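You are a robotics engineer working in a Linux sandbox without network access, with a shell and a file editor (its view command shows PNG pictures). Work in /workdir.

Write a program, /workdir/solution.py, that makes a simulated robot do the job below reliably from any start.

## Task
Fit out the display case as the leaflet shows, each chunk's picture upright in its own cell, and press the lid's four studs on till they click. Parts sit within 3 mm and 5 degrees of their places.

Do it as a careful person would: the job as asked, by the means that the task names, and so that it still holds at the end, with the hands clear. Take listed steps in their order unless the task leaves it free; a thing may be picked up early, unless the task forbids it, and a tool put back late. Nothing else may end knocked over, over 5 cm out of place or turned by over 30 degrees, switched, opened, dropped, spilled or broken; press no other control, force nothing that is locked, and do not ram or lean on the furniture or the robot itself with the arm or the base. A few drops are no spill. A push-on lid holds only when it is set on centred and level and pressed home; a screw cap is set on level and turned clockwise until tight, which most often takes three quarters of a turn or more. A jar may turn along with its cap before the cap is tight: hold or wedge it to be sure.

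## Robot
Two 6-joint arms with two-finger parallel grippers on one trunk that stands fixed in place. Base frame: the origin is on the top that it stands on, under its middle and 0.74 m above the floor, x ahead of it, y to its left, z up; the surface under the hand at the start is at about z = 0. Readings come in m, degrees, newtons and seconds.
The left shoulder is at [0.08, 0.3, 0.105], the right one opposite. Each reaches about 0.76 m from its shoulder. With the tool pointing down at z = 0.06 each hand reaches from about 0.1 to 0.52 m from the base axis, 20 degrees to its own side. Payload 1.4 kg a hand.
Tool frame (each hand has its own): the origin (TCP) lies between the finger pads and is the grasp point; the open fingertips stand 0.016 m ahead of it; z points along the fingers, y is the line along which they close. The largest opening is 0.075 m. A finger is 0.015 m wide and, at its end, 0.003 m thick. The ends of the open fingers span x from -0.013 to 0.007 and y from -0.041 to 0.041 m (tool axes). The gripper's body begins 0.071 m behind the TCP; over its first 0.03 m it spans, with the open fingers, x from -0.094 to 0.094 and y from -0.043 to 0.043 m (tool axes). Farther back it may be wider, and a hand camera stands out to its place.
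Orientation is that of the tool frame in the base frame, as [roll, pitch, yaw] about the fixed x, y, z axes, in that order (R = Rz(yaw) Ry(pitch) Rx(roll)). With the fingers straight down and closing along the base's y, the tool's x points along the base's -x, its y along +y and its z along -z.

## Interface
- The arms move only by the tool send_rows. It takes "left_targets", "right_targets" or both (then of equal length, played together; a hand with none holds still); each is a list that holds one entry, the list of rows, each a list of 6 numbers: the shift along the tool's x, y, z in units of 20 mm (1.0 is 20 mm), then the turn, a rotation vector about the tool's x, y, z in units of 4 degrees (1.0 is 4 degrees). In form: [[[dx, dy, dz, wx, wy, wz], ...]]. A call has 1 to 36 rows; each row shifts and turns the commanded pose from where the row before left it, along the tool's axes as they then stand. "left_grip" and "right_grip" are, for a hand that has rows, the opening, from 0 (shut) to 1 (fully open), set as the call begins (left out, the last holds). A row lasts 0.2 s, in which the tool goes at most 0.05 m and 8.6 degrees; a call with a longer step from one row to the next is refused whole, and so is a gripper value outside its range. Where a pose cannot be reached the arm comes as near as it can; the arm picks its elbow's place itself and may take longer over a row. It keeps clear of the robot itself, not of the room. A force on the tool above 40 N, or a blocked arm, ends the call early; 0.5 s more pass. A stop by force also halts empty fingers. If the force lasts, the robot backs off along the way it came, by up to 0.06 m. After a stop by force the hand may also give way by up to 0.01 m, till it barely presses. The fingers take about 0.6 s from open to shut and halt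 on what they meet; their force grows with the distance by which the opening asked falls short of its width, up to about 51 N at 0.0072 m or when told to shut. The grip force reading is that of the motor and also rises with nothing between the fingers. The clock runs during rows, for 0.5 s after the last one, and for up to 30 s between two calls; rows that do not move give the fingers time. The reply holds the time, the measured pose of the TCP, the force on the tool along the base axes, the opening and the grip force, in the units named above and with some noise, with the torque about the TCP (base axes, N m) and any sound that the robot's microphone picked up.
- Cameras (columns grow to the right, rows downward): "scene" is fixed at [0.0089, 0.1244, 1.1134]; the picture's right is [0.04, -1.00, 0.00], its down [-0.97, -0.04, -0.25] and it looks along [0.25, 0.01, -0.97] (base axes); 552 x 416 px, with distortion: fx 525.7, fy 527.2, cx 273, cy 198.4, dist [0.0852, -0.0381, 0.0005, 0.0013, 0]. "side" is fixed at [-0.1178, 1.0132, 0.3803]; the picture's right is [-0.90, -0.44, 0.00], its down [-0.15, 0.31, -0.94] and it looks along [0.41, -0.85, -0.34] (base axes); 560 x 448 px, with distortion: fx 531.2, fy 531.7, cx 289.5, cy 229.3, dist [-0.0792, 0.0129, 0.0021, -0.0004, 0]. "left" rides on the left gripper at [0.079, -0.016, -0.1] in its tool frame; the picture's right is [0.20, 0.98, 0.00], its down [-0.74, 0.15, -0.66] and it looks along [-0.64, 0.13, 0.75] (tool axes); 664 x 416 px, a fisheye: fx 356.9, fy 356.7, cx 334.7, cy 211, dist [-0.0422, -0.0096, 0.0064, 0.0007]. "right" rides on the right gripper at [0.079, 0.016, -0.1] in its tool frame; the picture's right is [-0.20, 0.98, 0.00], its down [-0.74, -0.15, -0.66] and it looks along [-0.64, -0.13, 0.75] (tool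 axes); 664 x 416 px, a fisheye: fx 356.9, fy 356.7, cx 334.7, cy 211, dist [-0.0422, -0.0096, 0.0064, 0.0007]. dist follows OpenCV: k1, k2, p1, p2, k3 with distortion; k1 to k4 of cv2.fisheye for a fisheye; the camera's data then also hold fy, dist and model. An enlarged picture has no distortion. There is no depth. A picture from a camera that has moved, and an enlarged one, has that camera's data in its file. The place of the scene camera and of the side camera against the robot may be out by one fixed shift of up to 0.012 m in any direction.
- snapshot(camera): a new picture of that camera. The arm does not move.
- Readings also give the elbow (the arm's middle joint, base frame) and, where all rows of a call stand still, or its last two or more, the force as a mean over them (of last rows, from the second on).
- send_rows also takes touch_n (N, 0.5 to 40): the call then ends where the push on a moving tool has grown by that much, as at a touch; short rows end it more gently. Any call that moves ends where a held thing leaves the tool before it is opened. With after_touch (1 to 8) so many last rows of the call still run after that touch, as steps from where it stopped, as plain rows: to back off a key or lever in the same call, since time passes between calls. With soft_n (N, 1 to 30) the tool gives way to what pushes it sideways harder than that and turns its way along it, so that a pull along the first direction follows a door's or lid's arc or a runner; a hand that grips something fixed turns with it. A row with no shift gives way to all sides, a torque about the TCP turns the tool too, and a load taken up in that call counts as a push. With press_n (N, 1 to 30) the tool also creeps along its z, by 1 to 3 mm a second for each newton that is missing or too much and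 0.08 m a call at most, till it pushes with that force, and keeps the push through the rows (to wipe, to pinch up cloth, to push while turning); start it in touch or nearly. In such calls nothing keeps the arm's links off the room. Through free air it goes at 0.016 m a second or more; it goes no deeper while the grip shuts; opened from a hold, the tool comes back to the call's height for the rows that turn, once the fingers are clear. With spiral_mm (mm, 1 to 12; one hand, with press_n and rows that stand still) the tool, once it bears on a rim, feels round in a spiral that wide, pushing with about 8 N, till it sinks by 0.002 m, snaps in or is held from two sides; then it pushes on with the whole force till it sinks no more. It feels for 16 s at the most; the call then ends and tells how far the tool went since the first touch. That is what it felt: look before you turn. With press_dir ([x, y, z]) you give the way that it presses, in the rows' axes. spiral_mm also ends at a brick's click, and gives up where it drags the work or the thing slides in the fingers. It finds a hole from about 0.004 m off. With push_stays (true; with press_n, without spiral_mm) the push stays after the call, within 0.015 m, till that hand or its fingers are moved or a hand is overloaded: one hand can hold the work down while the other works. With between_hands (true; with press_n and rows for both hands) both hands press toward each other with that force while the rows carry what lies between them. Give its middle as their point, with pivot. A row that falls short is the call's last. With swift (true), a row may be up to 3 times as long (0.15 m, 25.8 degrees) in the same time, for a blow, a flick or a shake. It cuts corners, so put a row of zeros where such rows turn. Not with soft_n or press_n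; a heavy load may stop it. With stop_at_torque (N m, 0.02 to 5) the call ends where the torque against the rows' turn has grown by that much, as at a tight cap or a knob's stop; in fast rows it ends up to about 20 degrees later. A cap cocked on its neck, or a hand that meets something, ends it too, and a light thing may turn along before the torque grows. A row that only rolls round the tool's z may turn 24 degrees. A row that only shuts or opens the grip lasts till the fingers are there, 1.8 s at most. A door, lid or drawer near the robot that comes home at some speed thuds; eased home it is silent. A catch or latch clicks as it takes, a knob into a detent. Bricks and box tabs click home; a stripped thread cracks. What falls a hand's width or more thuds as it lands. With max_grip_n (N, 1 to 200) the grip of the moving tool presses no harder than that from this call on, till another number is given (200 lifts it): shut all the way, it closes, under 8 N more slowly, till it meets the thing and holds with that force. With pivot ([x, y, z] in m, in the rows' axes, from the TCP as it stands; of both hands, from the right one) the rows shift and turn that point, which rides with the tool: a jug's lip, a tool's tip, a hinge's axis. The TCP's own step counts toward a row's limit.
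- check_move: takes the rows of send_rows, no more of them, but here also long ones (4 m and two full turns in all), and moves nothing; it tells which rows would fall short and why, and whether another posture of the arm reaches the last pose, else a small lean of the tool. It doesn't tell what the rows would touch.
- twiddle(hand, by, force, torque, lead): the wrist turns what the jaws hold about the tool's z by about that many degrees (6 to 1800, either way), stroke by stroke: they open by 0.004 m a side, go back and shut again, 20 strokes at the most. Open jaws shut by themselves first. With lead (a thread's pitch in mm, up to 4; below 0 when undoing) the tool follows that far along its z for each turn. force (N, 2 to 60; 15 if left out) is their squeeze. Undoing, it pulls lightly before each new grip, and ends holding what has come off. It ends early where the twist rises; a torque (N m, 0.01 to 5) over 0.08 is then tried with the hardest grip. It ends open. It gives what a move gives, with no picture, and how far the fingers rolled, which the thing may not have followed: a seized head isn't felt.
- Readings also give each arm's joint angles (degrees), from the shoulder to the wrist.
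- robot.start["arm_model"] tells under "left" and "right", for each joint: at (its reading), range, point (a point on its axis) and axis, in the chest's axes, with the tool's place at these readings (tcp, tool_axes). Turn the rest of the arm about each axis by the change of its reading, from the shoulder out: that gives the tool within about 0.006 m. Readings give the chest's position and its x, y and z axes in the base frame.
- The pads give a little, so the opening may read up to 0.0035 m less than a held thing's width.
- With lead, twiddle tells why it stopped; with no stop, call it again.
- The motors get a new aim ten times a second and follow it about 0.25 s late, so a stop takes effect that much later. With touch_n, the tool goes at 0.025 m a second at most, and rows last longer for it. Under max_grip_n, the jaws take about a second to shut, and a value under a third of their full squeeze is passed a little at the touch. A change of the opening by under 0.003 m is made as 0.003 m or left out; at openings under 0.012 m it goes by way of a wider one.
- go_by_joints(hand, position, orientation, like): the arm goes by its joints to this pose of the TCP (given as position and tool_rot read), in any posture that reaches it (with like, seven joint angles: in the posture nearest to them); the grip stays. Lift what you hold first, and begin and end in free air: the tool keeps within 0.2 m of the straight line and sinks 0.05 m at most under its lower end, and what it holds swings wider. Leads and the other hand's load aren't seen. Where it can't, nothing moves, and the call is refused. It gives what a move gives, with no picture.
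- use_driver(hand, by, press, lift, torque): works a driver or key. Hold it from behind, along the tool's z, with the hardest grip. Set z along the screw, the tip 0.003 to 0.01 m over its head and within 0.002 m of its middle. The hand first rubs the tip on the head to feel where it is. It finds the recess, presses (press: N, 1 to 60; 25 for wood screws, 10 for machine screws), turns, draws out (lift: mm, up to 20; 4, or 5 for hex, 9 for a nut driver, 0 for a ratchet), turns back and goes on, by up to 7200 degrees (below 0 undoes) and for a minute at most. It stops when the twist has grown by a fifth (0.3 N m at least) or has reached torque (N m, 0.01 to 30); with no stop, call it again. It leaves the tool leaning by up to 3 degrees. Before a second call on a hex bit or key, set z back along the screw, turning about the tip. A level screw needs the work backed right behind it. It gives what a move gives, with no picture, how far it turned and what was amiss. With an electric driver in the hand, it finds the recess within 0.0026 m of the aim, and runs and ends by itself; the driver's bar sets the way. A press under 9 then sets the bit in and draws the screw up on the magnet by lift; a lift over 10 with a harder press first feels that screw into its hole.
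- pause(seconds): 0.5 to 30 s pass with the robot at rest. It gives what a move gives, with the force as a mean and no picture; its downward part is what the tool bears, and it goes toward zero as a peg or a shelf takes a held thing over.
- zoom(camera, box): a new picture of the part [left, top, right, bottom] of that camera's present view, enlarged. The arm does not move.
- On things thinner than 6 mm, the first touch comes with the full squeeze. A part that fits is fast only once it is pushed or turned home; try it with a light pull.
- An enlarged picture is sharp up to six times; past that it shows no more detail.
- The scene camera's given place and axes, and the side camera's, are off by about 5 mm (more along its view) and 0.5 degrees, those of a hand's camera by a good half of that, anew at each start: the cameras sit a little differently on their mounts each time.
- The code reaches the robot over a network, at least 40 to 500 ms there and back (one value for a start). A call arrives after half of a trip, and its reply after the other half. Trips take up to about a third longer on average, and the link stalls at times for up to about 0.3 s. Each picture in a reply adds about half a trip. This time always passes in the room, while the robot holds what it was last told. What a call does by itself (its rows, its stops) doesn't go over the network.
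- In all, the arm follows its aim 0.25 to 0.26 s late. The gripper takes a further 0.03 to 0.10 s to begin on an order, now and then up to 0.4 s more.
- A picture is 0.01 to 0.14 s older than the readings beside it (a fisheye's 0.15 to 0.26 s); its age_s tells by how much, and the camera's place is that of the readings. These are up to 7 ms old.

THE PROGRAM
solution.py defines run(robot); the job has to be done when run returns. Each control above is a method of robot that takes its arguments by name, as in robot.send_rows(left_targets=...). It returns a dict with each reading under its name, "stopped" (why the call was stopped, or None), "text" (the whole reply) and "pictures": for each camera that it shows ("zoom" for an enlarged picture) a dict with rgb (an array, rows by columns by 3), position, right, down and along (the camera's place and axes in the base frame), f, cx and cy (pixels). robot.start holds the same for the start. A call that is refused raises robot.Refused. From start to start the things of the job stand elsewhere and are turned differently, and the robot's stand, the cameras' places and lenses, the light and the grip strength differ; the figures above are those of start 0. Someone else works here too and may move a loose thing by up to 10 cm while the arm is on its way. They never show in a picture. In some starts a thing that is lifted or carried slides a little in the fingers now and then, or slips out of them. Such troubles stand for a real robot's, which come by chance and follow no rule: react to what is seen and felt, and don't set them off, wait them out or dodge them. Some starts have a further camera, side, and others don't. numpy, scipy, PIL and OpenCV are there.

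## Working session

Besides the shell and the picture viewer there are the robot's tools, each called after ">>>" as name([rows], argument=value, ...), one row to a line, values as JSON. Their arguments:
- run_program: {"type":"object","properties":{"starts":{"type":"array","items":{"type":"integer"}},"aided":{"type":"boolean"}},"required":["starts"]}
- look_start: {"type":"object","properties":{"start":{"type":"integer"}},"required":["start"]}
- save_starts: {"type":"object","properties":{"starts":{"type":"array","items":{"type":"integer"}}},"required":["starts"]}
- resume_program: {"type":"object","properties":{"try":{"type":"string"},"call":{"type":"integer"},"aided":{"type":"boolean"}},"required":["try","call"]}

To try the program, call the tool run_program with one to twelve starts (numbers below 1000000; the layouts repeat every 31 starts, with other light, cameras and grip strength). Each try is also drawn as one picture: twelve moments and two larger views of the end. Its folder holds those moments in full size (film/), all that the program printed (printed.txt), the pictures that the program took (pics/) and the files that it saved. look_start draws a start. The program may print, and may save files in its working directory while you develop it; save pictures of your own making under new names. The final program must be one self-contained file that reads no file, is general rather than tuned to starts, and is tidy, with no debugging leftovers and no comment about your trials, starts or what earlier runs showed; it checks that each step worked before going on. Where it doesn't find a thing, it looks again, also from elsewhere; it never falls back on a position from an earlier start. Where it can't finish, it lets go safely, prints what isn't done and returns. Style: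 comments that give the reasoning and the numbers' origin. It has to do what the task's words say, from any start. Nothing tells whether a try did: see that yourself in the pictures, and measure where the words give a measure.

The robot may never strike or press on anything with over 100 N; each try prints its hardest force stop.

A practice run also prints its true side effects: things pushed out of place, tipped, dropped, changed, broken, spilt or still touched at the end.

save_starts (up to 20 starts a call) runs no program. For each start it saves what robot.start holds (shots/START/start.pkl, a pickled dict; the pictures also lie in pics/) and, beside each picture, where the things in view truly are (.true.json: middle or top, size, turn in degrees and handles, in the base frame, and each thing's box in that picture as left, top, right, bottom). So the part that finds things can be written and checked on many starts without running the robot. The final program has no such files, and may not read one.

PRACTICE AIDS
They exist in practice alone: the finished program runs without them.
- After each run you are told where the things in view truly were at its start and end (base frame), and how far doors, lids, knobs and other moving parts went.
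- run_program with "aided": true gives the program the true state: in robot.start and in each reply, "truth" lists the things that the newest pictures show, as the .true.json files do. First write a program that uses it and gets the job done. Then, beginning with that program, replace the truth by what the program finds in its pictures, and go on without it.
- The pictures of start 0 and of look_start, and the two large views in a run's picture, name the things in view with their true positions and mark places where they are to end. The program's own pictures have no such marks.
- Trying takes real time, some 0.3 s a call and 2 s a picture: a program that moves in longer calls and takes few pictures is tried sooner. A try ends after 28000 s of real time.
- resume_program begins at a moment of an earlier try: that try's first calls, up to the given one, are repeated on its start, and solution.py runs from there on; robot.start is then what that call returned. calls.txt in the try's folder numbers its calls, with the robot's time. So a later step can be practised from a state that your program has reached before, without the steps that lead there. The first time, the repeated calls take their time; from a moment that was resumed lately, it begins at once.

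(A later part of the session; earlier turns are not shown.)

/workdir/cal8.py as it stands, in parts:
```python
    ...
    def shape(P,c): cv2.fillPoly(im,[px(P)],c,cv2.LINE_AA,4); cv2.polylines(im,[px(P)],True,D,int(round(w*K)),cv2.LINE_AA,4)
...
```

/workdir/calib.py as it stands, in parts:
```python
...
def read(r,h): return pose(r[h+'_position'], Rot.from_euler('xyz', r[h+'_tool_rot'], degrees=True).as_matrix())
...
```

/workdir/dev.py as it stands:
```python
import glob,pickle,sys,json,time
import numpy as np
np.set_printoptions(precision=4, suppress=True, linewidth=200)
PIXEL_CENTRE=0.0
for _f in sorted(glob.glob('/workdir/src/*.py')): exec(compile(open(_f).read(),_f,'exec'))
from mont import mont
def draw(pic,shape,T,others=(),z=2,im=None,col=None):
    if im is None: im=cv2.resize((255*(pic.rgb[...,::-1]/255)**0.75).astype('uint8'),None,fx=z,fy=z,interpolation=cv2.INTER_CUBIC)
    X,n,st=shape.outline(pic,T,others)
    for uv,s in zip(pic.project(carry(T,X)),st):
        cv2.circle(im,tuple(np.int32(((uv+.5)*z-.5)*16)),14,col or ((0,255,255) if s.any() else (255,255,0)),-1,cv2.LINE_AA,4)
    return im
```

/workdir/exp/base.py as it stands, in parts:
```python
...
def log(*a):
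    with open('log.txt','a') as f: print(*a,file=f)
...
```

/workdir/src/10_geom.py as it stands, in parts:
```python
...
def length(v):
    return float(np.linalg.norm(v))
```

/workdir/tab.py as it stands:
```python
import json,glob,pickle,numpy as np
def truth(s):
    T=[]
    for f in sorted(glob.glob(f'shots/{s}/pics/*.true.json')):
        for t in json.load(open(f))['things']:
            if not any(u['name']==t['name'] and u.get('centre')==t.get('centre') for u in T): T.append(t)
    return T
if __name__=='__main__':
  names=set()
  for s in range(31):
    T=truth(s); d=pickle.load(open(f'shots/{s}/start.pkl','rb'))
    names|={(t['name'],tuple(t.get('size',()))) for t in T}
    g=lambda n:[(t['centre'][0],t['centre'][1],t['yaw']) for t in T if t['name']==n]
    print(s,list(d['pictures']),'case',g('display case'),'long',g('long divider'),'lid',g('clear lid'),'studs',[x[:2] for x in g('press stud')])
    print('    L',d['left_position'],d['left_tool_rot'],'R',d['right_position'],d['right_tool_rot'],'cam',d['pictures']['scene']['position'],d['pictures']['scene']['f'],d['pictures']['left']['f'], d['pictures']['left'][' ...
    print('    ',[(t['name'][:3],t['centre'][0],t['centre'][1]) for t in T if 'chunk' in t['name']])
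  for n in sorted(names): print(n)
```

```bash
cd /workdir && cat cal1.py cal6.py cal8.py cal9.py; cat shots/0/pics/*scene*.true.json | head -c 2500; ls start0/pics v
```

```text
from dev import *
def mkcase(p):
    OX,OY,IX,IY,RIM,FL,PITCH,SW,SD=np.array(p)*MM
    pieces=[(block((-OX,OX),(IY,OY),(0,RIM)),WALNUT),(block((-OX,OX),(-IY,-OY),(0,RIM)),WALNUT),(block((IX,OX),(-OY,OY),(0,RIM)),WALNUT),(block((-IX,-OX),(-OY,OY),(0,RIM)),WALNUT),(block((-IX,IX),(-IY,IY),(0,FL)),FELT)]
    def lp(hx,hy,z):
        c=rectangle(hx,hy,z); return np.vstack([line(a,b,length(a-b)/n) for a,b,n in zip(c,np.roll(c,-1,0),(90,44,90,44))])
    E=[lp(OX,OY,RIM),lp(OX,OY,0),lp(IX,IY,RIM),lp(IX,IY,FL)]
    return Shape(pieces,E)
p0=np.array([146,72,134,60,36,6,68.5,3.5,4])
if __name__=='__main__':
  obs=[]; ims=[]
  for s in (18,21,29):
    S,L=pickle.load(open(f'runs/006_start{s}/log.pkl','rb'))
    t=S['truth'][0]; W=standing(*t['centre'][:2],t['yaw']*DEG); C=mkcase(p0)
    for tag,r,rep,cmd in L:
        if tag not in('hand','display case'): continue
        pic=Picture(list(rep['pictures'].values())[0]); G=inverse(pic.T)@W; A=adjoint(inverse(G))
        cov=A@(spread(.008,2.5*DEG) if tag=='hand' else spread(.006,.5*DEG))@A.T
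        t0=time.time(); f=fit_edges([pic],C,G,cov); 
        print(s,tag,'%.2f %.2f'%(time.time()-t0,f.share),(apart(pic.T,W@inverse(f.T))/np.r_[[MM]*3,[DEG]*3]).round(1))
        obs.append((s,tag,pic,f.T,W,r)); ims.append(draw(pic,C,f.T,z=1))
  pickle.dump(obs,open('v/obs.pkl','wb'))
  mont([ims[i] for i in (0,1,2,5,9,12,20,21,26,40,41,48)],3,'v/a.png',0.85)
from calib import *
class Drawing:
    def __init__(self,edges,steps): self.edges,self.steps=edges,steps
    def outline(self,picture,T,others):
        X,uv,n=edge_pixels(picture,T,self.edges); k=picture.inside(uv)
        return self.edges[k,:3],n[k],self.steps[k]
def ln(a,b,n): a=np.array(a)*MM; b=np.array(b)*MM; return line(a,b,length(a-b)/n)
def mkf(p,g=37.5):
    E=[];St=[]
    for s,(a0,a1,b0,b1,c0,c1,tz) in ((1,p[:7]),(-1,p[:7])):
        for e in (ln((7,s*(g+b1),-42),(7,s*(g+b0),-18),14),ln((7,s*(g+a1),-7),(7,s*(g+a0),12),14),ln((7,s*(g+2.2),tz),(7,s*(g+.5),tz),4),ln((c0,s*g,10),(c1,s*(g+1.5),-22),22)):
            E.append(e); St.append(np.tile(s*np.array([-.05,-.2,.6]),(len(e),1)))
    return Drawing(np.vstack(E),np.vstack(St))
p=[3.3,6.5,9.5,18.5,-10,-40,16]
obs=[];ims=[]
for h in ('left','right'):
    for s in range(31):
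        d=pickle.load(open(f'shots/{s}/start.pkl','rb')); pic=Picture(d['pictures'][h]); G=inverse(MNT[h]); A=adjoint(inverse(G))
        f=fit_edges([pic],mkf(p),G,A@spread(.002,.4*DEG)@A.T)
        obs.append([[pic],f.T,(),h])
S,LA,LB=pickle.load(open('runs/008_start24/log.pkl','rb'))
for h,L in (('left',LA),('right',LB)):
    pic=P_([l for l in L if l[0]=='fing'][0][2]); G=inverse(MNT[h]); A=adjoint(inverse(G))
    obs+=[[[pic],fit_edges([pic],mkf(p),G,A@spread(.002,.4*DEG)@A.T).T,(),h]]*5
# parameters with the mount prior kept
p=np.array(p,float)
from scipy.spatial import cKDTree
for it in range(5):
    sh=mkf(p); D=[mkf(p+.01*e).edges[:,:3]-sh.edges[:,:3] for e in np.eye(7)]; H=np.eye(7); g=np.zeros(7); out={'left':[],'right':[]}
    for o in obs:
        pic=o[0][0]; G=inverse(MNT[o[3]]); A=adjoint(inverse(G)); cov=A@spread(.002,.3*DEG)@A.T
        f=fit_edges([pic],sh,G,cov); T=f.T; out[o[3]].append(np.r_[apart(MNT[o[3]],inverse(T))/np.r_[[MM]*3,[DEG]*3],f.share])
        X,n,st=sh.outline(pic,T,()); idx=cKDTree(sh.edges[:,:3]).query(X)[1]; uv=pic.project(carry(T,X))
        d=lambda dX:((pic.project(carry(T,X+dX))-uv)*n).sum(1); gr=np.stack([d(1e-5*e)/1e-5 for e in np.eye(3)],1)
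        J=np.c_[gr,np.cross(X,gr),np.stack([d(x[idx])/.01 for x in D],1)]; off,w=find_steps(pic,uv,n,st,8); sg=[2,1.5,1,.8,.8][it]
        pr=w*np.exp(-.5*(off/sg)**2); w=pr.sum(1)/(pr.sum(1)+.12); r=(pr*off).sum(1)/(pr.sum(1)+1e-12)
        N=(J.T*w)@J; b=(J.T*w)@r; N[:6,:6]+=np.linalg.inv(cov); b[:6]-=np.linalg.inv(cov)@as_six(inverse(G)@T)
        K=N[6:,:6]@np.linalg.inv(N[:6,:6]); H+=N[6:,6:]-K@N[:6,6:]; g+=b[6:]-K@b[:6]
    p+=np.linalg.solve(H,g); print(p.round(2))
for h in out: print(h,np.mean(out[h][:31],0).round(2),np.std(out[h][:31],0).round(2),np.min(out[h],0)[-1])
for h,L in (('left',LA),('right',LB)):
    for l in L:
      if l[0] in('fing','wide') and l[1][h+'_finger_gap']>.04:
        pic=P_(l[2]); G=inverse(MNT[h]); A=adjoint(inverse(G)); sh=mkf(p,l[1][h+'_finger_gap']*500)
        f=fit_edges([pic],sh,G,A@spread(.002,.3*DEG)@A.T); print(h,l[0],l[1][h+'_finger_gap'],(as_six(inverse(G)@f.T)/np.r_[[MM]*3,[DEG]*3]).round(2),round(f.share,2),(np.sqrt(np.diag(f.cov))/np.r_[[MM]*3,[DEG]*3]).round(2))
        if l[0]=='fing': ims.append(draw(pic,sh,f.T,z=1))
# rack
def mkrack(p):
    LL,SL,TH,Z0,Z1,PI,RX,RY0,RY1,RZ=np.array(p)*MM
    P=[(block((-RX,RX),(RY0,RY1),(0,RZ)),BEECH)]; E=[]
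    def lp(c,ns): return [line(a,b,length(a-b)/n) for a,b,n in zip(c,np.roll(c,-1,0),ns)]
    for z in (0,RZ): E+=lp(rectangle(RX,(RY1-RY0)/2,z)+[0,(RY0+RY1)/2,0],(30,40,30,40))
    for k in range(4):
        l=SL if k else LL; P.append((block((-l,l),(-k*PI-TH,-k*PI+TH),(Z0,Z1)),PINE))
        for z in(Z0,Z1): E+=lp(rectangle(l,TH,z)+[0,-k*PI,0],(40,3,40,3))
        E+=[line(c,c+[0,0,Z1-Z0],(Z1-Z0)/9) for c in rectangle(l,TH,Z0)+[0,-k*PI,0]]
    return Shape(P,E)
p=[137.5,63.5,3,5,33,32,55,-112,16,14]; obs=[]
for s in (18,21,29):
    S,L=pickle.load(open(f'runs/006_start{s}/log.pkl','rb')); t=S['truth'][1]; W=standing(*t['centre'][:2],t['yaw']*DEG)
    for l in L:
        if 'divider' in l[0]:
            pic=P_(l[2]); G=inverse(pic.T)@W; A=adjoint(inverse(G))
            obs.append([[pic],fit_edges([pic],mkrack(p),G,A@spread(.006,.5*DEG)@A.T).T])
p=refine(mkrack,p,obs,list(range(1,10)),7,verbose=False)
ims=ims[::2]+[draw(obs[i][0][0],mkrack(p),obs[i][1],z=1) for i in (2,6,13,18)]
mont(ims,3,'v/a.png',.8)
from calib import *
T=pickle.load(open('v/chunks.pkl','rb'))
def ring(n,radii,y):
    a=np.arange(n)*2*np.pi/n; r=np.resize(radii,n); return np.c_[r*np.sin(a),y+r*np.cos(a)]
def mirrored(half):
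    h=np.reshape(half,(-1,2)); return np.vstack([h,h[::-1]*[-1,1]])
SY={'red':(lambda p:mirrored([0,*p[:-1],0,p[-1]]),[5.9,1.7,9,4.9,10.1,8.3,8.7,9.7,5.3,8.3,1.6,2,-4.5,-7.2]),
'yellow':(lambda p:ring(22,p[:2],p[2]),[9.4,5.9,1.8]),
'blue':(lambda p:mirrored([0,*p]),[8.3,2.1,1.3,4.1,1.3,6.3,8.6,8.1,2.3,9.5,.8,9.5,-4.4]),
'pink':(lambda p:ring(32,p[:1],p[1]),[8.7,1.8]),
'green':(lambda p:ring(50,[*p[:6],*p[4:0:-1]],p[6]),[9.5,9.3,8.7,7.6,6,4.5,1.8]),
'black':(lambda p:np.reshape(p,(-1,2)),[3.5,10.2,-6.3,.5,-.9,.1,-3.2,-7,7,3.7,1.3,4.1]),
'orange':(lambda p:mirrored([0,*p]),[11.4,8,2.3,3,2.9,3.6,-7.3]),
'purple':(lambda p:ring(10,p[:2],p[2]),[9.5,4.2,1.8])}
PAINT={'red':(185,45,35),'yellow':(205,160,28),'blue':(40,72,140),'pink':(225,125,145),'green':(42,103,42),'black':(52,43,42),'orange':(190,90,22),'purple':(100,45,118)}
def render(name,p,bar=(7,.75),w=.9,K=40):
    n=42*K; im=np.full((n,n,3),PAINT[name],np.uint8); px=lambda P:np.int32(np.round((np.array(P)*[K,-K]+n/2-.5)*16)); W=(210,185,165); D=(42,34,30)
    def shape(P,c): cv2.fillPoly(im,[px(P)],c,cv2.LINE_AA,4); cv2.polylines(im,[px(P)],True,D,int(round(w*K)),cv2.LINE_AA,4)
    shape(SY[name][0](p),W)
    if name in('yellow','green'): shape(ring(24,3.2,1.8),PAINT['orange' if name=='yellow' else 'yellow'])
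    if name=='pink':
        for e in ring(8,8.7,1.8)[[0,3,4,5]]: cv2.polylines(im,[px([e,(0,1.8)])],False,D,int(1.25*K),cv2.LINE_AA,4)
    cv2.fillPoly(im,[px(rectangle(*bar,0)[:,:2]+[0,-10.6])],D if name in('yellow','pink','orange') else W,cv2.LINE_AA,4)
    return cv2.GaussianBlur(cv2.resize(im,(210,210),interpolation=cv2.INTER_AREA).astype('float32'),(0,0),1.8)
yy,xx=np.mgrid[:210,:210]; X=(xx-104.5)/5; Y=(104.5-yy)/5; m=((X/14)**2+(Y/13.5)**2<1)|((abs(X)<8.5)&(abs(Y)<12.3))
ims=[];off=[]
for name in SY:
    def warp(k,q):
        c,s=np.cos(q[2]*DEG),np.sin(q[2]*DEG)
        return cv2.remap(T[name][k],np.float32(210+10*(c*X-s*Y+q[0])),np.float32(210-10*(s*X+c*Y+q[1])),cv2.INTER_CUBIC)
    def res(z):
        t=render(name,z[9:])[m]; A=np.c_[t,np.ones(len(t))]; out=[]
        for k in range(3):
            b=warp(k,z[3*k:3*k+3])[m]; out.append((b-A@np.linalg.lstsq(A,b,rcond=None)[0]).ravel()/b.mean()*100)
        return np.concatenate(out)
    z=np.r_[np.zeros(9),SY[name][1]]
    for k in range(3):
        r=cv2.matchTemplate(warp(k,[0,0,0]),render(name,z[9:])[45:165,50:160],cv2.TM_CCOEFF_NORMED); l=cv2.minMaxLoc(r)[3]; z[3*k:3*k+2]=(l[0]-50)/5,(45-l[1])/5
    for it in range(6):
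        r=res(z); J=np.stack([(res(z+.1*e)-res(z-.1*e))/.2 for e in np.eye(len(z))],1); w=1/(1+(r/15)**2)
        z-=np.linalg.solve((J.T*w)@J+1e3*np.eye(len(z)),(J.T*w)@r)
    print(name,z[9:].round(2).tolist(),'rms %.1f'%r.std()); off+=list(z[:9].reshape(3,3)[:2])
    ims+=[show(warp(0,z[:3])),show(render(name,z[9:]))]
print(np.mean(off,0),np.std(off,0))
mont(ims,8,'v/a.png',.8)
from calib import *
from cal1 import mkcase
C=mkcase([146,72,133.1,59.1,35.5,7.6,68,3.5,5]); ims=[]
S,L=pickle.load(open('runs/007_start18/log.pkl','rb')); c=S['truth'][0]; Wc=standing(*c['centre'][:2],c['yaw']*DEG)
Z=[]
for i,l in enumerate(L):
    if l[0]=='hand' and L[i+1][0]=='slot':
        pics=[P_(l[2])]
        for m in L[i+1:]:
            if m[0]!='slot': break
            pics.append(P_(m[2]))
        G=inverse(pics[0].T)@Wc; A=adjoint(inverse(G)); f=fit_edges(pics[:1],C,G,A@spread(.008,2*DEG)@A.T); f=fit_edges(pics,C,f.T,A@spread(.001,.3*DEG)@A.T); Z.append((pics,f.T))
sh=lambda *a:ims.append(show(rect(*a,.03,.03,.0001),.5,10))
sh(Z[0][0][1],Z[0][1],(.133,0,.025),(0,1,0),(0,0,1))
sh(Z[1][0][1],Z[1][1],(.135,0,.0355),(0,1,0),(1,0,0))
sh(Z[2][0][1],Z[2][1],(0,-.06,.0355),(1,0,0),(0,1,0))
sh(Z[1][0][2],Z[1][1],(.14,.065,.047),(1,0,0),(0,1,0))
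sh(Z[1][0][2],Z[1][1],(.14,.065,.0355),(1,0,0),(0,1,0))
for s in (21,):
    S,L=pickle.load(open(f'runs/006_start{s}/log.pkl','rb')); g=lambda n:[t for t in S['truth'] if t['name']==n][0]; W=lambda n:standing(*g(n)['centre'][:2],g(n)['yaw']*DEG)
    cams=[]
    for l in L:
        if l[0]=='display case':
            pc=P_(l[2]); G=inverse(pc.T)@W('display case'); A=adjoint(inverse(G)); f=fit_edges([pc],C,G,A@spread(.006,.5*DEG)@A.T); cams.append(W('display case')@inverse(f.T))
    pp=lambda n,k:P_([l for l in L if l[0]==n][k][2])
    sh(pp('clear lid',0),inverse(cams[0])@W('clear lid'),(.14,.065,.003),(1,0,0),(0,1,0))
    sh(pp('long divider',0),inverse(cams[0])@W('long divider'),(0.068,-.003,.025),(1,0,0),(0,0,1))
    for n in ('clear lid','press stud'):
        w=W(n); d=w[:3,3]-cams[1][:3,3]
        sh(pp(n,-1 if n=='clear lid' else 2),inverse(cams[1])@standing(*w[:2,3],np.arctan2(d[1],d[0])),(0,0,.01),(0,1,0),(0,0,1))
    w=W('display case')@pose((-.1395,.0655,0)); d=w[:3,3]-cams[1][:3,3]
    sh(pp('display case',1),inverse(cams[1])@standing(*w[:2,3],np.arctan2(d[1],d[0])),(0,0,.04),(0,1,0),(0,0,1))
mont(ims,5,'v/b.png')
S,L=pickle.load(open('runs/006_start29/log.pkl','rb')); c=S['truth'][0]; Wc=standing(*c['centre'][:2],c['yaw']*DEG); pc=P_([l for l in L if l[0]=='display case'][0][2]); G=inverse(pc.T)@Wc; A=adjoint(inverse(G)); f=fit_edges([pc],C,G,A@spread(.006,.5*DEG)@A.T)
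a=show(rect(pc,f.T,(0,-.072,.02),(1,0,0),(0,0,1),.3,.05,.0002),.5,25); a2=show(rect(pc,f.T,(0,-.06,.0355),(1,0,0),(0,1,0),.3,.03,.0002),.5,25); b=cv2.imread('v/b.png'); c=cv2.imread('v/a.png')
cv2.imwrite('v/b.png',np.vstack([b[:,:1501],a,a2,cv2.resize(c,(1501,375))]))
# leaflet corners from the enlarged picture
d=json.load(open('runs/004_start18/pics/001_zoom.json')); d['rgb']=cv2.imread('runs/004_start18/pics/001_zoom.png')[...,::-1]; p=Picture(d)
bl,br=p.on_level(np.array([[84,349.5],[506,326.]]),0); print(bl,br,length(bl-br))
ex=unit(br-bl); ey=np.cross(UP,ex)
r=least_squares(lambda z:(p.pixel(np.array([bl,br])+z[0]*(ey*np.cos(z[1])+UP*np.sin(z[1])))-[[12,48],[514,23.5]]).ravel(),[.3,1]); print(r.x[0],r.x[1]/DEG,r.fun)
up=ey*np.cos(r.x[1])+UP*np.sin(r.x[1]); n=np.cross(ex,up)
for uv in [(386.5,282),(415.5,281),(444,280),(472.5,278),(387.5,305),(416,303.5),(444,302),(472.5,300)]:
    ray=p.T[:3,:3]@p.rays(np.array(uv)); X=p.T[:3,3]+ray*((bl-p.T[:3,3])@n)/(ray@n)-(bl+br)/2; print((X@ex).round(4),(X@up).round(4))
{"time_s": 0.0, "things": [{"name": "display case", "centre": [0.363, 0.103, 0.024], "size": [0.292, 0.144, 0.047], "yaw": -176.0, "tilt": 0, "foot_top_z": [0.0, 0.047], "box": [252, 100, 322, 235]}, {"name": "long divider", "centre": [0.249, 0.432, 0.019], "size": [0.275, 0.006, 0.028], "yaw": -110.0, "tilt": 0, "foot_top_z": [0.005, 0.033], "box": [67, 184, 189, 238]}, {"name": "short divider", "centre": [0.159, 0.465, 0.019], "size": [0.127, 0.006, 0.028], "yaw": -110.0, "tilt": 0, "foot_top_z": [0.005, 0.033], "box": [77, 238, 138, 266]}, {"name": "short divider", "centre": [0.189, 0.454, 0.019], "size": [0.127, 0.006, 0.028], "yaw": -110.0, "tilt": 0, "foot_top_z": [0.005, 0.033], "box": [85, 224, 145, 252]}, {"name": "short divider", "centre": [0.219, 0.443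, 0.019], "size": [0.127, 0.006, 0.028], "yaw": -110.0, "tilt": 0, "foot_top_z": [0.005, 0.033], "box": [92, 210, 120, 225]}, {"name": "red painted chunk", "centre": [0.191, 0.226, 0.01], "size": [0.034, 0.03, 0.019], "yaw": -88.0, "tilt": 0, "foot_top_z": [0.0, 0.019], "box": [216, 234, 233, 251]}, {"name": "yellow painted chunk", "centre": [0.093, 0.0, 0.01], "size": [0.034, 0.03, 0.019], "yaw": 175.0, "tilt": 0, "foot_top_z": [0.0, 0.019], "box": [322, 285, 339, 304]}, {"name": "blue painted chunk", "centre": [0.348, -0.129, 0.01], "size": [0.034, 0.03, 0.019], "yaw": 149.0, "tilt": 0, "foot_top_z": [0.0, 0.019], "box": [382, 169, 401, 188]}, {"name": "pink painted chunk", "centre": [0.434, 0.325, 0.01], "size": [0.034, 0.03, 0.019], "yaw": 30.0, "tilt": 0, "foot_top_z": [0.0, 0.019], "box": [179, 124, 196, 142]}, {"name": "green painted chunk", "centre": [0.15, -0.174, 0.01], "size": [0.034, 0.03, 0.019], "yaw": 97.0, "tilt": 0, "foot_top_z": [0.0, 0.019], "box": [405, 263, 424, 280]}, {"name": "black painted chunk", "centre": [0.329, -0.037, 0.01], "size": [0.034, 0.03, 0.019], "yaw": 19.0, "tilt": 0, "foot_top_z": [0.0, 0.019], "box": [341, 177, 358, 194]}, {"name": "orange painted chunk", "centre": [0.321, -0.21, 0.01], "size": [0.034, 0.03, 0.019], "yaw": -28.0, "tilt": 0, "foot_top_z": [0.0, 0.019], "box": [421, 183, 439, 202]}, {"name": "purple painted chunk", "centre": [0.228, -0.159, 0.01], "size": [0.034, 0.03, 0.019], "yaw": 4.0, "tilt": 0, "foot_top_z": [0.0, 0.019], "box": [398, 225, 416, 243]}, {"name": "clear lid", "centre": [0.559, -0.132, 0.012], "size": [0.298, 0.15, 0.023], "yaw": -2.0, "tilt": 0, "foot_top_z": [0.0, 0.023], "box": [356, 30, 426, 156]}, {"name": "press stud", start0/pics:
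000_left.json
000_left.png
000_right.json
000_right.png
000_scene.json
000_scene.png
000_side.json
000_side.png

v:
a.png
b.png
chunks.pkl
obs.pkl
scene0.png
scene1.png
scene2.png
scene3.png
```

View /workdir/start0/pics/000_scene.png

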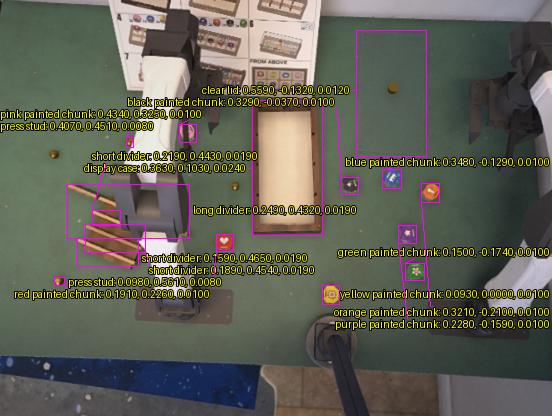

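View /workdir/start0/pics/000_left.png

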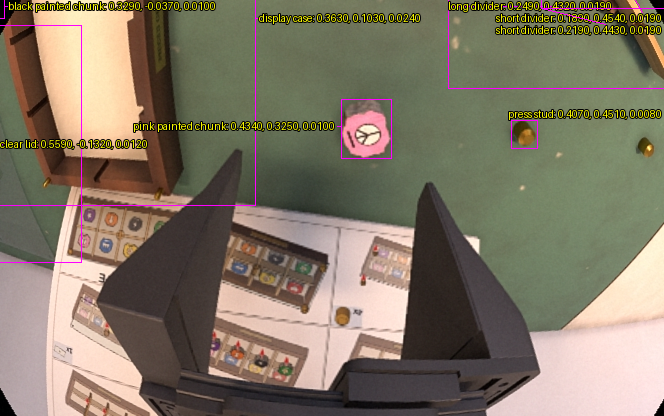

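View /workdir/start0/pics/000_side.png

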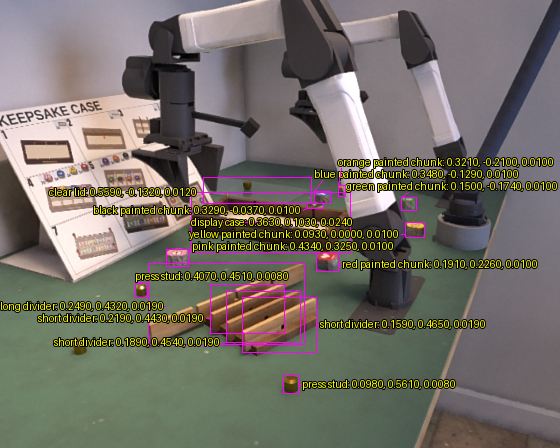

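View /workdir/v/scene0.png

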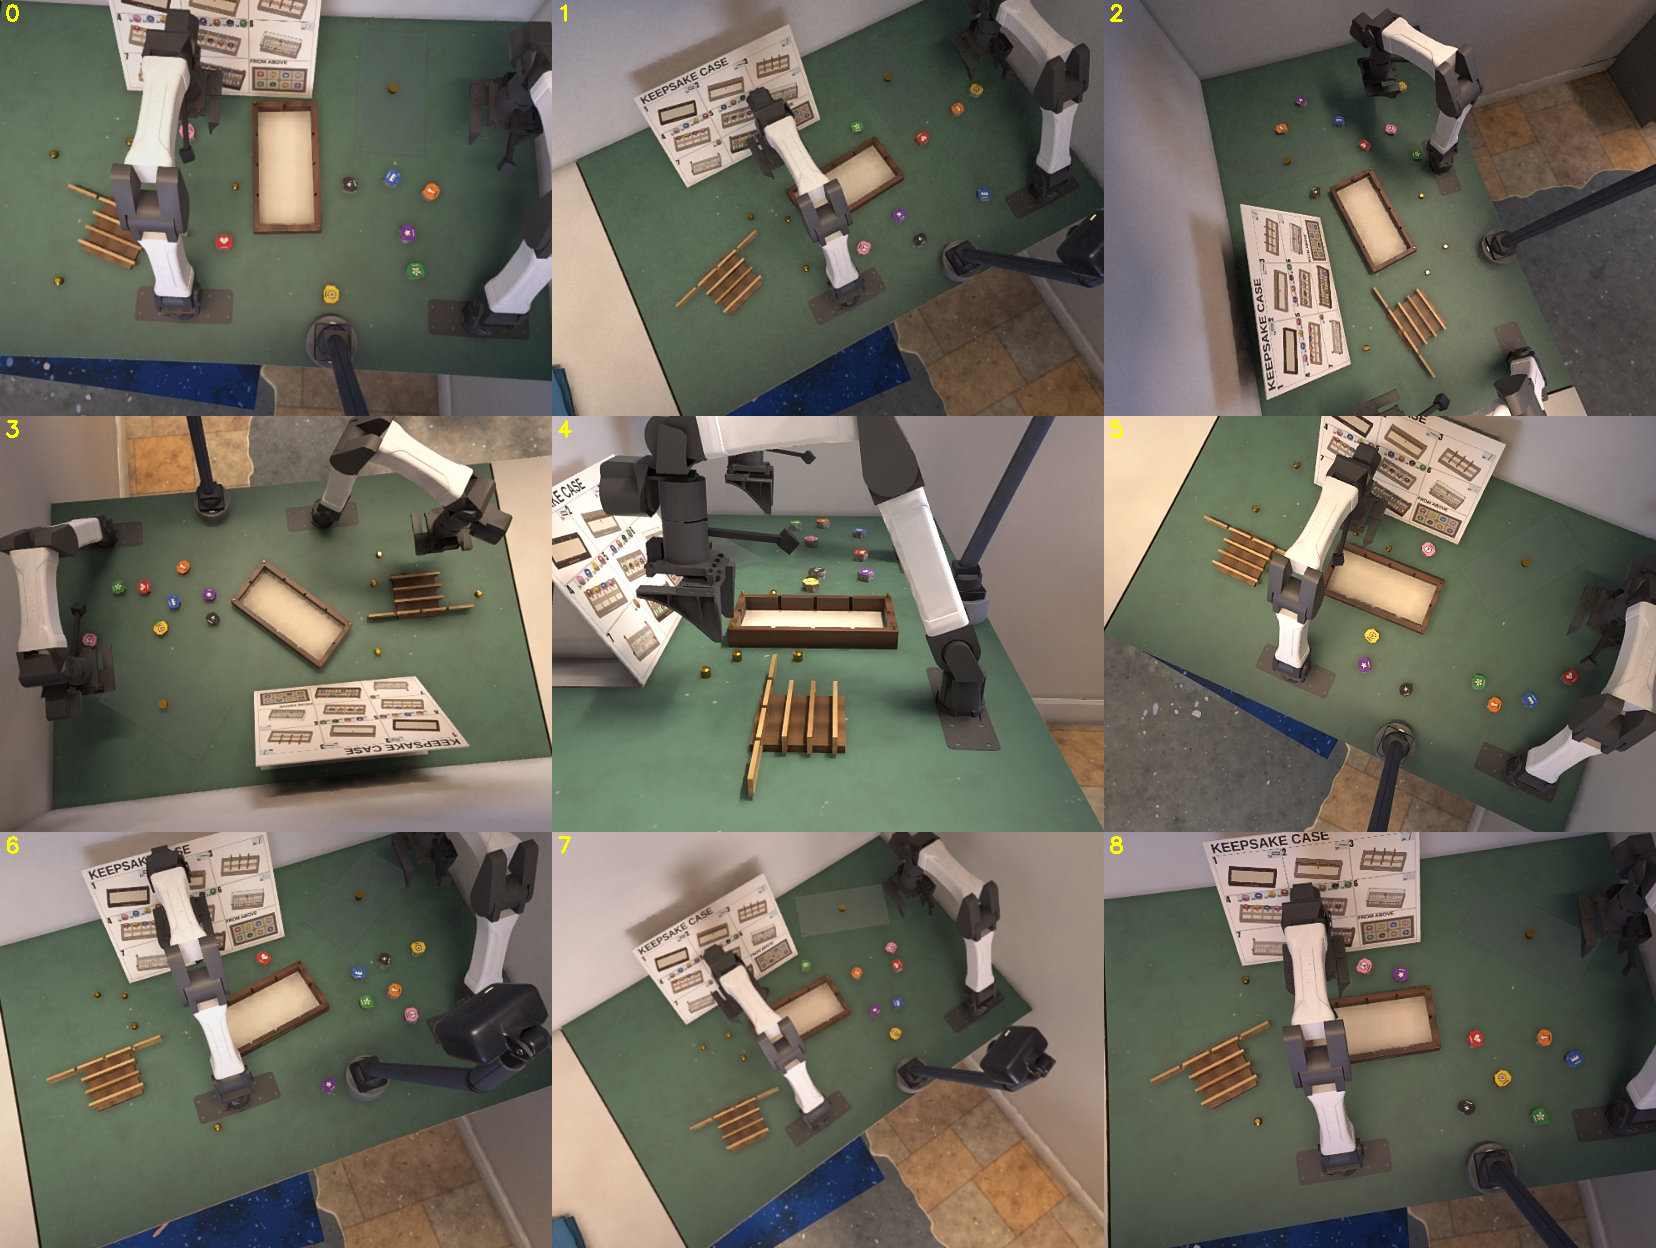

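```bash
cd /workdir && python - <<'E'
from tab import *
for s in range(31):
    T=truth(s)
    g=lambda n:[(round(t['centre'][0],2),round(t['centre'][1],2),int(t['yaw'])) for t in T if t['name']==n]
    d=pickle.load(open(f'shots/{s}/start.pkl','rb'))
    print(s,'C',*g('display case'),'R',*g('long divider'),'L',*g('clear lid'),'cam',np.round(d['pictures']['scene']['position'],2),int(d['pictures']['scene']['f']))
print(d.keys()); print(d['arm_model']['left'])
E
```

```text
0 C (0.36, 0.1, -176) R (0.25, 0.43, -110) L (0.56, -0.13, -2) cam [0.01 0.12 1.11] 525
1 C (0.32, 0.16, 95) R (0.28, 0.56, -72) L (0.56, -0.1, -175) cam [-0.12  0.44  1.45] 557
2 C (0.33, -0.19, 101) R (0.34, 0.14, -72) L (0.53, -0.45, -177) cam [0.39 0.11 1.11] 368
3 C (0.33, 0.18, 47) R (0.36, 0.52, -90) L (0.53, -0.17, -126) cam [0.55 0.11 1.22] 457
4 C (0.28, 0.07, 0) R (0.34, 0.36, -90) L (0.56, -0.34, 129) cam [0.25 0.99 0.5 ] 559
5 C (0.34, 0.19, -88) R (0.32, 0.54, -91) L (0.55, -0.13, 145) cam [0.1  0.09 1.22] 476
6 C (0.24, 0.17, -79) R (0.25, 0.57, -86) L (0.48, -0.18, -58) cam [-0.25  0.31  1.22] 520
7 C (0.35, 0.17, -94) R (0.22, 0.48, -100) L (0.58, -0.16, 65) cam [-0.11  0.4   1.51] 502
8 C (0.34, 0.2, -90) R (0.33, 0.55, -70) L (0.51, -0.2, 51) cam [0.03 0.24 1.19] 538
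9 C (0.35, 0.2, -83) R (0.35, 0.53, -78) L (0.54, -0.14, -73) cam [-0.12  0.49  1.47] 568
10 C (0.34, 0.16, -93) R (0.33, 0.47, -93) L (0.55, -0.19, 45) cam [0.02 0.32 1.19] 392
11 C (0.23, 0.16, -94) R (0.33, 0.48, -73) L (0.54, -0.17, 168) cam [0.06 0.26 1.16] 370
12 C (0.37, 0.19, -76) R (0.23, 0.39, -95) L (0.62, -0.15, -100) cam [0.6  0.97 0.88] 450
13 C (0.34, 0.21, -88) R (0.37, 0.51, -101) L (0.48, -0.14, -3) cam [0.07 0.09 1.15] 496
14 C (0.27, 0.11, -171) R (0.34, 0.56, -100) L (0.55, -0.14, 155) cam [0.5  0.14 1.23] 405
15 C (0.34, 0.2, -90) R (0.45, 0.53, -101) L (0.53, -0.13, -29) cam [0.15 0.01 1.15] 489
16 C (0.27, -0.03, -179) R (0.38, 0.22, -91) L (0.57, -0.55, 70) cam [-0.11  0.63  0.84] 532
17 C (0.3, -0.15, 91) R (0.32, 0.22, -97) L (0.54, -0.4, 2) cam [ 0.6  -0.37  1.1 ] 344
18 C (0.34, 0.17, 91) R (0.48, 0.53, -98) L (0.56, -0.15, -15) cam [-0.05  0.19  1.17] 508
19 C (0.29, 0.15, -171) R (0.4, 0.46, -84) L (0.58, -0.21, 72) cam [0.26 1.16 0.42] 568
20 C (0.17, 0.02, 98) R (0.4, 0.31, -99) L (0.58, -0.37, -63) cam [ 0.04 -0.06  1.24] 497
21 C (0.35, 0.2, -92) R (0.39, 0.54, -88) L (0.53, -0.18, -114) cam [-0.07 -0.05  1.22] 568
22 C (0.23, -0.12, 107) R (0.32, 0.23, -90) L (0.51, -0.54, 122) cam [-0.03 -0.34  1.21] 452
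23 C (0.35, 0.19, -90) R (0.31, 0.59, -61) L (0.54, -0.15, -68) cam [0.22 0.04 1.28] 480
24 C (0.33, -0.02, 99) R (0.37, 0.35, -88) L (0.51, -0.37, 84) cam [-0.08 -0.01  0.62] 255
25 C (0.36, 0.21, -95) R (0.26, 0.53, -106) L (0.47, -0.12, -81) cam [-0.06  0.06  1.16] 480
26 C (0.3, 0.15, -1) R (0.38, 0.38, -113) L (0.55, -0.07, 11) cam [-0.01  0.37  1.12] 531
27 C (0.31, 0.12, 9) R (0.32, 0.39, -73) L (0.56, -0.32, -72) cam [0.07 0.52 1.52] 552
28 C (0.34, 0.2, -90) R (0.32, 0.58, -67) L (0.58, -0.12, -92) cam [0.33 0.12 1.23] 342
29 C (0.35, 0.21, -87) R (0.42, 0.56, -95) L (0.56, -0.08, -10) cam [-0.09  0.02  0.61] 266
30 C (0.34, 0.16, -87) R (0.36, 0.46, -68) L (0.52, -0.19, 135) cam [-0.08  0.02  0.62] 285
dict_keys(['stopped', 'text', 'clock', 'left_position', 'left_tool_rot', 'left_contact_force', 'left_ft_torque', 'left_finger_gap', 'left_grip_force', 'left_joint angles', 'left_elbow', 'right_position', 'right_tool_rot', 'right_contact_force', 'right_ft_torque', 'right_finger_gap', 'right_grip_force', 'right_joint angles', 'right_elbow', 'chest position', 'chest axes', 'head pan, tilt', 'pictures', 'arm_model'])
{'at': [0.28, 24.87, 0.0, 72.5, 82.43, 89.66, 0.44], 'range': [[-148.0, 173.0], [-88.0, 118.0], [0.0, 0.0], [2.0, 175.0], [-88.0, 88.0], [2.0, 178.0], [-118.0, 118.0]], 'point': [[0.06, 0.3, -0.0409], [0.08, 0.2999, 0.0], [0.08, 0.2999, 0.0], [0.191, 0.2993, 0.2395], [0.4417, 0.2981, 0.2676], [0.4815, 0.2979, 0.1937], [0.4421, 0.2979, 0.1583]], 'axis': [[0.0, 0.0, -1.0], [0.005, 1.0, 0.0], [0.0, 0.0, 0.0], [0.005, 1.0, 0.0], [0.005, 1.0, 0.0], [1.0, -0.005, 0.0035], [-0.0034, 0.0059, 1.0]], 'slides': [False, False, False, False, False, False, False], 'tcp': [0.3985, 0.297, 0.0272], 'tool_axes': [[-1.0, -0.0027, -0.0034], [-0.0027, 1.0, -0.0059], [0.0034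, -0.0059, -1.0]]}
```

```bash
cd /workdir && cat > src/50_kin.py <<'E'
# ---------------------------------------------------------------- the arm's kinematics
# Lengths and ranges are those of robot.start["arm_model"]. My six joints: swing about the
# upright, three pitches (shoulder, elbow, wrist), the wrist's sideways lean, and the roll.

BASES = {"left": np.array([0.06, 0.3, 0.105]), "right": np.array([0.06, -0.3, 0.105])}
SHOULDER, UPPER_ARM, FOREARM, FOREARM_BEND, WRIST_LINK = 0.02, 0.264, 0.2522, 13.76 * DEG, 0.074
WRIST_TO_TCP = np.array([0.0445, 0.0, 0.166])
LOWEST = np.array([-148, -88, 2, -88, -88, -118]) * DEG
HIGHEST = np.array([148, 118, 175, 88, 88, 118]) * DEG


def about(axis, angles):
    """Rotation matrices about x, y or z (0, 1, 2) for an array of angles."""
    R = np.zeros(np.shape(angles) + (3, 3))
    i, j = (axis + 1) % 3, (axis + 2) % 3
    R[..., axis, axis] = 1
    R[..., i, i] = R[..., j, j] = np.cos(angles)
    R[..., j, i] = np.sin(angles)
    R[..., i, j] = -R[..., j, i]
    return R


def skeleton(side, q):
    """Shoulder, elbow, forearm's end and wrist centre (... x 4 x 3) at joint angles q (... x 6)."""
    pitch = np.cumsum(q[..., 1:4], -1) - [0, FOREARM_BEND, 0]
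    links = np.stack([np.sin(pitch), 0 * pitch, np.cos(pitch)], -1) * [[UPPER_ARM], [FOREARM], [WRIST_LINK]]
    points = np.cumsum(np.concatenate([0 * links[..., :1, :] + [SHOULDER, 0, 0], links], -2), -2)
    return BASES[side] + points @ about(2, -q[..., 0])


def tool_pose(side, q):
    T = np.zeros(q.shape[:-1] + (4, 4))
    T[..., :3, :3] = about(2, q[..., 0]) @ about(1, q[..., 1:4].sum(-1)) @ about(0, q[..., 4]) @ about(2, q[..., 5])
    T[..., :3, 3] = skeleton(side, q)[..., 3, :] + T[..., :3, :3] @ WRIST_TO_TCP
    T[..., 3, 3] = 1
    return T


def joints_for(side, T):
    """Joint angles, elbow up, for tool poses (... x 4 x 4); NaN beyond the arm's length."""
    wrist = T[..., :3, 3] - T[..., :3, :3] @ WRIST_TO_TCP - BASES[side]
    swing = np.arctan2(wrist[..., 1], wrist[..., 0])
    R = about(2, -swing) @ T[..., :3, :3]
    pitch = np.arctan2(R[..., 0, 2], R[..., 2, 2]) % (2 * np.pi)
    lean = -np.arcsin(np.clip(R[..., 1, 2], -1, 1))
    roll = np.arctan2(R[..., 1, 0], R[..., 1, 1])
    out = np.hypot(wrist[..., 0], wrist[..., 1]) - SHOULDER - WRIST_LINK * np.sin(pitch)
    up = wrist[..., 2] - WRIST_LINK * np.cos(pitch)
    cosine = (out ** 2 + up ** 2 - UPPER_ARM ** 2 - FOREARM ** 2) / (2 * UPPER_ARM * FOREARM)
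    bend = np.arccos(np.where(np.abs(cosine) < 1, cosine, np.nan))
    shoulder = np.arctan2(out, up) - np.arctan2(FOREARM * np.sin(bend), UPPER_ARM + FOREARM * np.cos(bend))
    elbow = bend + FOREARM_BEND
    return np.stack([swing, shoulder, elbow, pitch - shoulder - elbow, lean, roll], -1)


E
cat > k1.py <<'E'
from calib import *
U=np.r_[[MM]*3,[DEG]*3]
for s in (18,21,29):
    S,L=pickle.load(open(f'runs/006_start{s}/log.pkl','rb')); prev=None; D=[]
    for tag,r,rep,cmd in L:
        if tag!='hand': continue
        T=read(r,'left'); q=joints_for('left',T); j=np.array(r['left_joint angles'])[[0,1,3,4,5,6]]
        assert np.abs(tool_pose('left',q)-T).max()<1e-9
        D.append(q/DEG-(j-[0,0,0,0,90,0])*[-1,1,1,1,-1,-1])
        qc=joints_for('left',cmd)
        if prev is not None and s!=29: print((q/DEG).round(0),'move',((q-prev)/DEG).round(0),'lag',((qc-q)/DEG).round(2))
        prev=q
    print(s,np.mean(D,0).round(2),np.std(D,0).round(2))
E
python k1.py
```

```text
[-23.  16.  83.  81.   0. -23.] move [-0.  0. -0.  0. -0.  0.] lag [ 0.39  0.   -0.22 -0.02 -0.21  0.29]
[-22.  16.  83.  81.   0. -22.] move [ 0. -0.  0. -0.  0.  0.] lag [ 0.19  0.03 -0.23 -0.   -0.3   0.19]
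[-28.  17.  82.  81.   0.  17.] move [-6.  0. -1.  0. -0. 39.] lag [ 0.26 -0.07 -0.17 -0.13 -0.2   0.36]
[-33.  12.  88.  80.   0.  57.] move [-5. -5.  6. -1. -0. 40.] lag [ 0.26  0.1  -0.32 -0.17 -0.13  0.26]
[-34.   6.  95.  79.   0.  91.] move [-1. -6.  7. -1.  0. 34.] lag [ 0.17  0.23 -0.36 -0.08 -0.2  -0.13]
[-33.  13. 101.  67.   0.  58.] move [  1.   6.   6. -12.  -0. -34.] lag [ 0.51  0.26 -0.02 -0.49 -0.16 -0.19]
[-23.   7. 108.  65.  -0.  67.] move [ 9. -6.  7. -2. -0.  9.] lag [ 0.75  0.17 -0.44  0.05  0.01  0.65]
[-41.  20.  91.  69.   0.  50.] move [-17.  13. -17.   3.   0. -16.] lag [ 0.21  0.48 -0.44  0.01 -0.22 -0.69]
[-23.  17.  95.  68.   0. -22.] move [ 18.  -3.   5.  -1.  -0. -72.] lag [ 0.39 -0.06 -0.09 -0.26 -0.06 -0.31]
[ -6.   5. 110.  66.  -0.  -6.] move [ 16. -12.  14.  -2.  -0.  16.] lag [ 0.3   0.25 -0.47 -0.39  0.13  0.19]
[-39.  22.  89.  70.   0. -38.] move [-32.  17. -21.   4.   0. -32.] lag [ 0.35  0.57 -0.72  0.11 -0.28 -0.25]
[-18.  11.  89.  80.   0. -63.] move [ 20. -11.   0.  10.  -0. -24.] lag [ 0.46 -0.04 -0.19  0.05 -0.13 -0.24]
[-17.   7.  94.  79.   0. -91.] move [  1.  -5.   5.  -0.  -0. -29.] lag [ 0.35 -0.41  0.3  -0.39 -0.11 -0.55]
[-17.   7. 108.  66.   0. -92.] move [  0.   0.  13. -14.  -0.  -0.] lag [ 0.34  0.28 -0.24 -0.33 -0.11 -0.46]
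[-27.   4.  97.  79.   0. -27.] move [-10.  -2. -11.  13.   0.  65.] lag [ 0.44 -0.14 -0.02 -0.11 -0.14  0.24]
[-31.  -5.  91.  81.  -7. -30.] move [ -4. -10.  -6.   2.  -7.  -3.] lag [-0.16 -0.19  0.17 -0.01 -0.76 -0.53]
[-23.  18.  87.  83.   4. -23.] move [ 8. 23. -4.  3. 11.  7.] lag [ 0.49  0.51 -0.81  0.57  0.13  0.5 ]
18 [ 0.02  0.1  -0.05 -0.05 -0.    0.02] [0.08 0.07 0.08 0.05 0.05 0.08]
[-17.  16.  83.  81.  -0. -16.] move [-0.  0. -0.  0. -0.  0.] lag [ 0.56  0.7  -1.25  0.55 -0.    0.26]
[-16.  16.  83.  81.   0. -16.] move [ 0.  0. -0.  0.  0. -0.] lag [ 0.3   0.58 -1.1   0.39 -0.25  0.3 ]
[-22.  16.  83.  81.   0.  23.] move [-6. -0.  0.  0. -0. 39.] lag [ 0.39  0.23 -0.8   0.09 -0.12  0.49]
[-26.  11.  90.  80.   0.  64.] move [-4. -5.  7. -1.  0. 41.] lag [ 0.17  0.29 -0.74  0.05 -0.31  0.17]
[-27.   5.  96.  79.   0.  98.] move [-1. -6.  7. -1. -0. 34.] lag [ 0.44  0.07 -0.65  0.07 -0.03  0.34]
[-26.  11. 103.  66.   0.  64.] move [  1.   6.   6. -13.   0. -34.] lag [ 0.46  0.39 -0.78  0.25 -0.18 -0.24]
[-16.   8. 107.  66.  -0.  74.] move [10. -4.  5. -0. -0. 10.] lag [ 0.31 -0.4  -0.14 -0.22  0.1   0.31]
[-35.  18.  95.  68.   0.  56.] move [-19.  10. -13.   2.   1. -18.] lag [ 0.24  0.35 -0.92  0.49 -0.42 -0.36]
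[-16.  17.  96.  68.   0. -15.] move [ 19.  -1.   1.   0.  -0. -71.] lag [ 0.21 -0.12 -0.7  -0.   -0.02 -0.59]
[  0.   8. 107.  66.  -0.   1.] move [17. -9. 11. -2. -0. 16.] lag [ 0.3  -0.18 -0.54 -0.17  0.41  0.1 ]
[-33.  20.  91.  69.   0. -33.] move [-34.  12. -16.   3.   1. -33.] lag [ 0.49  0.1  -0.03 -0.07 -0.36 -0.21]
[-12.  12.  89.  80.  -0. -56.] move [ 21.  -8.  -2.  11.  -0. -24.] lag [ 0.45  0.42 -1.06  0.33  0.08 -0.25]
[-10.   7.  94.  79.   0. -85.] move [  1.  -4.   5.  -1.   0. -28.] lag [ 0.37  0.08 -0.61  0.02 -0.05 -0.43]
[-10.   8. 107.  66.   0. -85.] move [  0.   1.  13. -14.   0.  -0.] lag [ 0.32  0.3  -0.69  0.08 -0.07 -0.38]
[-19.   4.  98.  79.   0. -19.] move [-9. -4. -9. 13.  0. 65.] lag [ 0.06  0.17 -0.67  0.18 -0.32  0.06]
[-23.  -6.  93.  80.  -5. -22.] move [ -4. -10.  -4.   1.  -6.  -2.] lag [ 0.19  0.21 -0.8   0.23 -0.44 -0.26]
[-16.  19.  87.  84.   3. -16.] move [ 7. 25. -6.  5.  8.  6.] lag [ 0.12  0.54 -0.84  0.3  -0.    0.02]
21 [ 0.01  0.08 -0.04 -0.05  0.   -0.  ] [0.07 0.05 0.08 0.06 0.05 0.07]
29 [ 0.01  0.07 -0.02 -0.06 -0.02 -0.01] [0.07 0.05 0.06 0.04 0.04 0.08]
```

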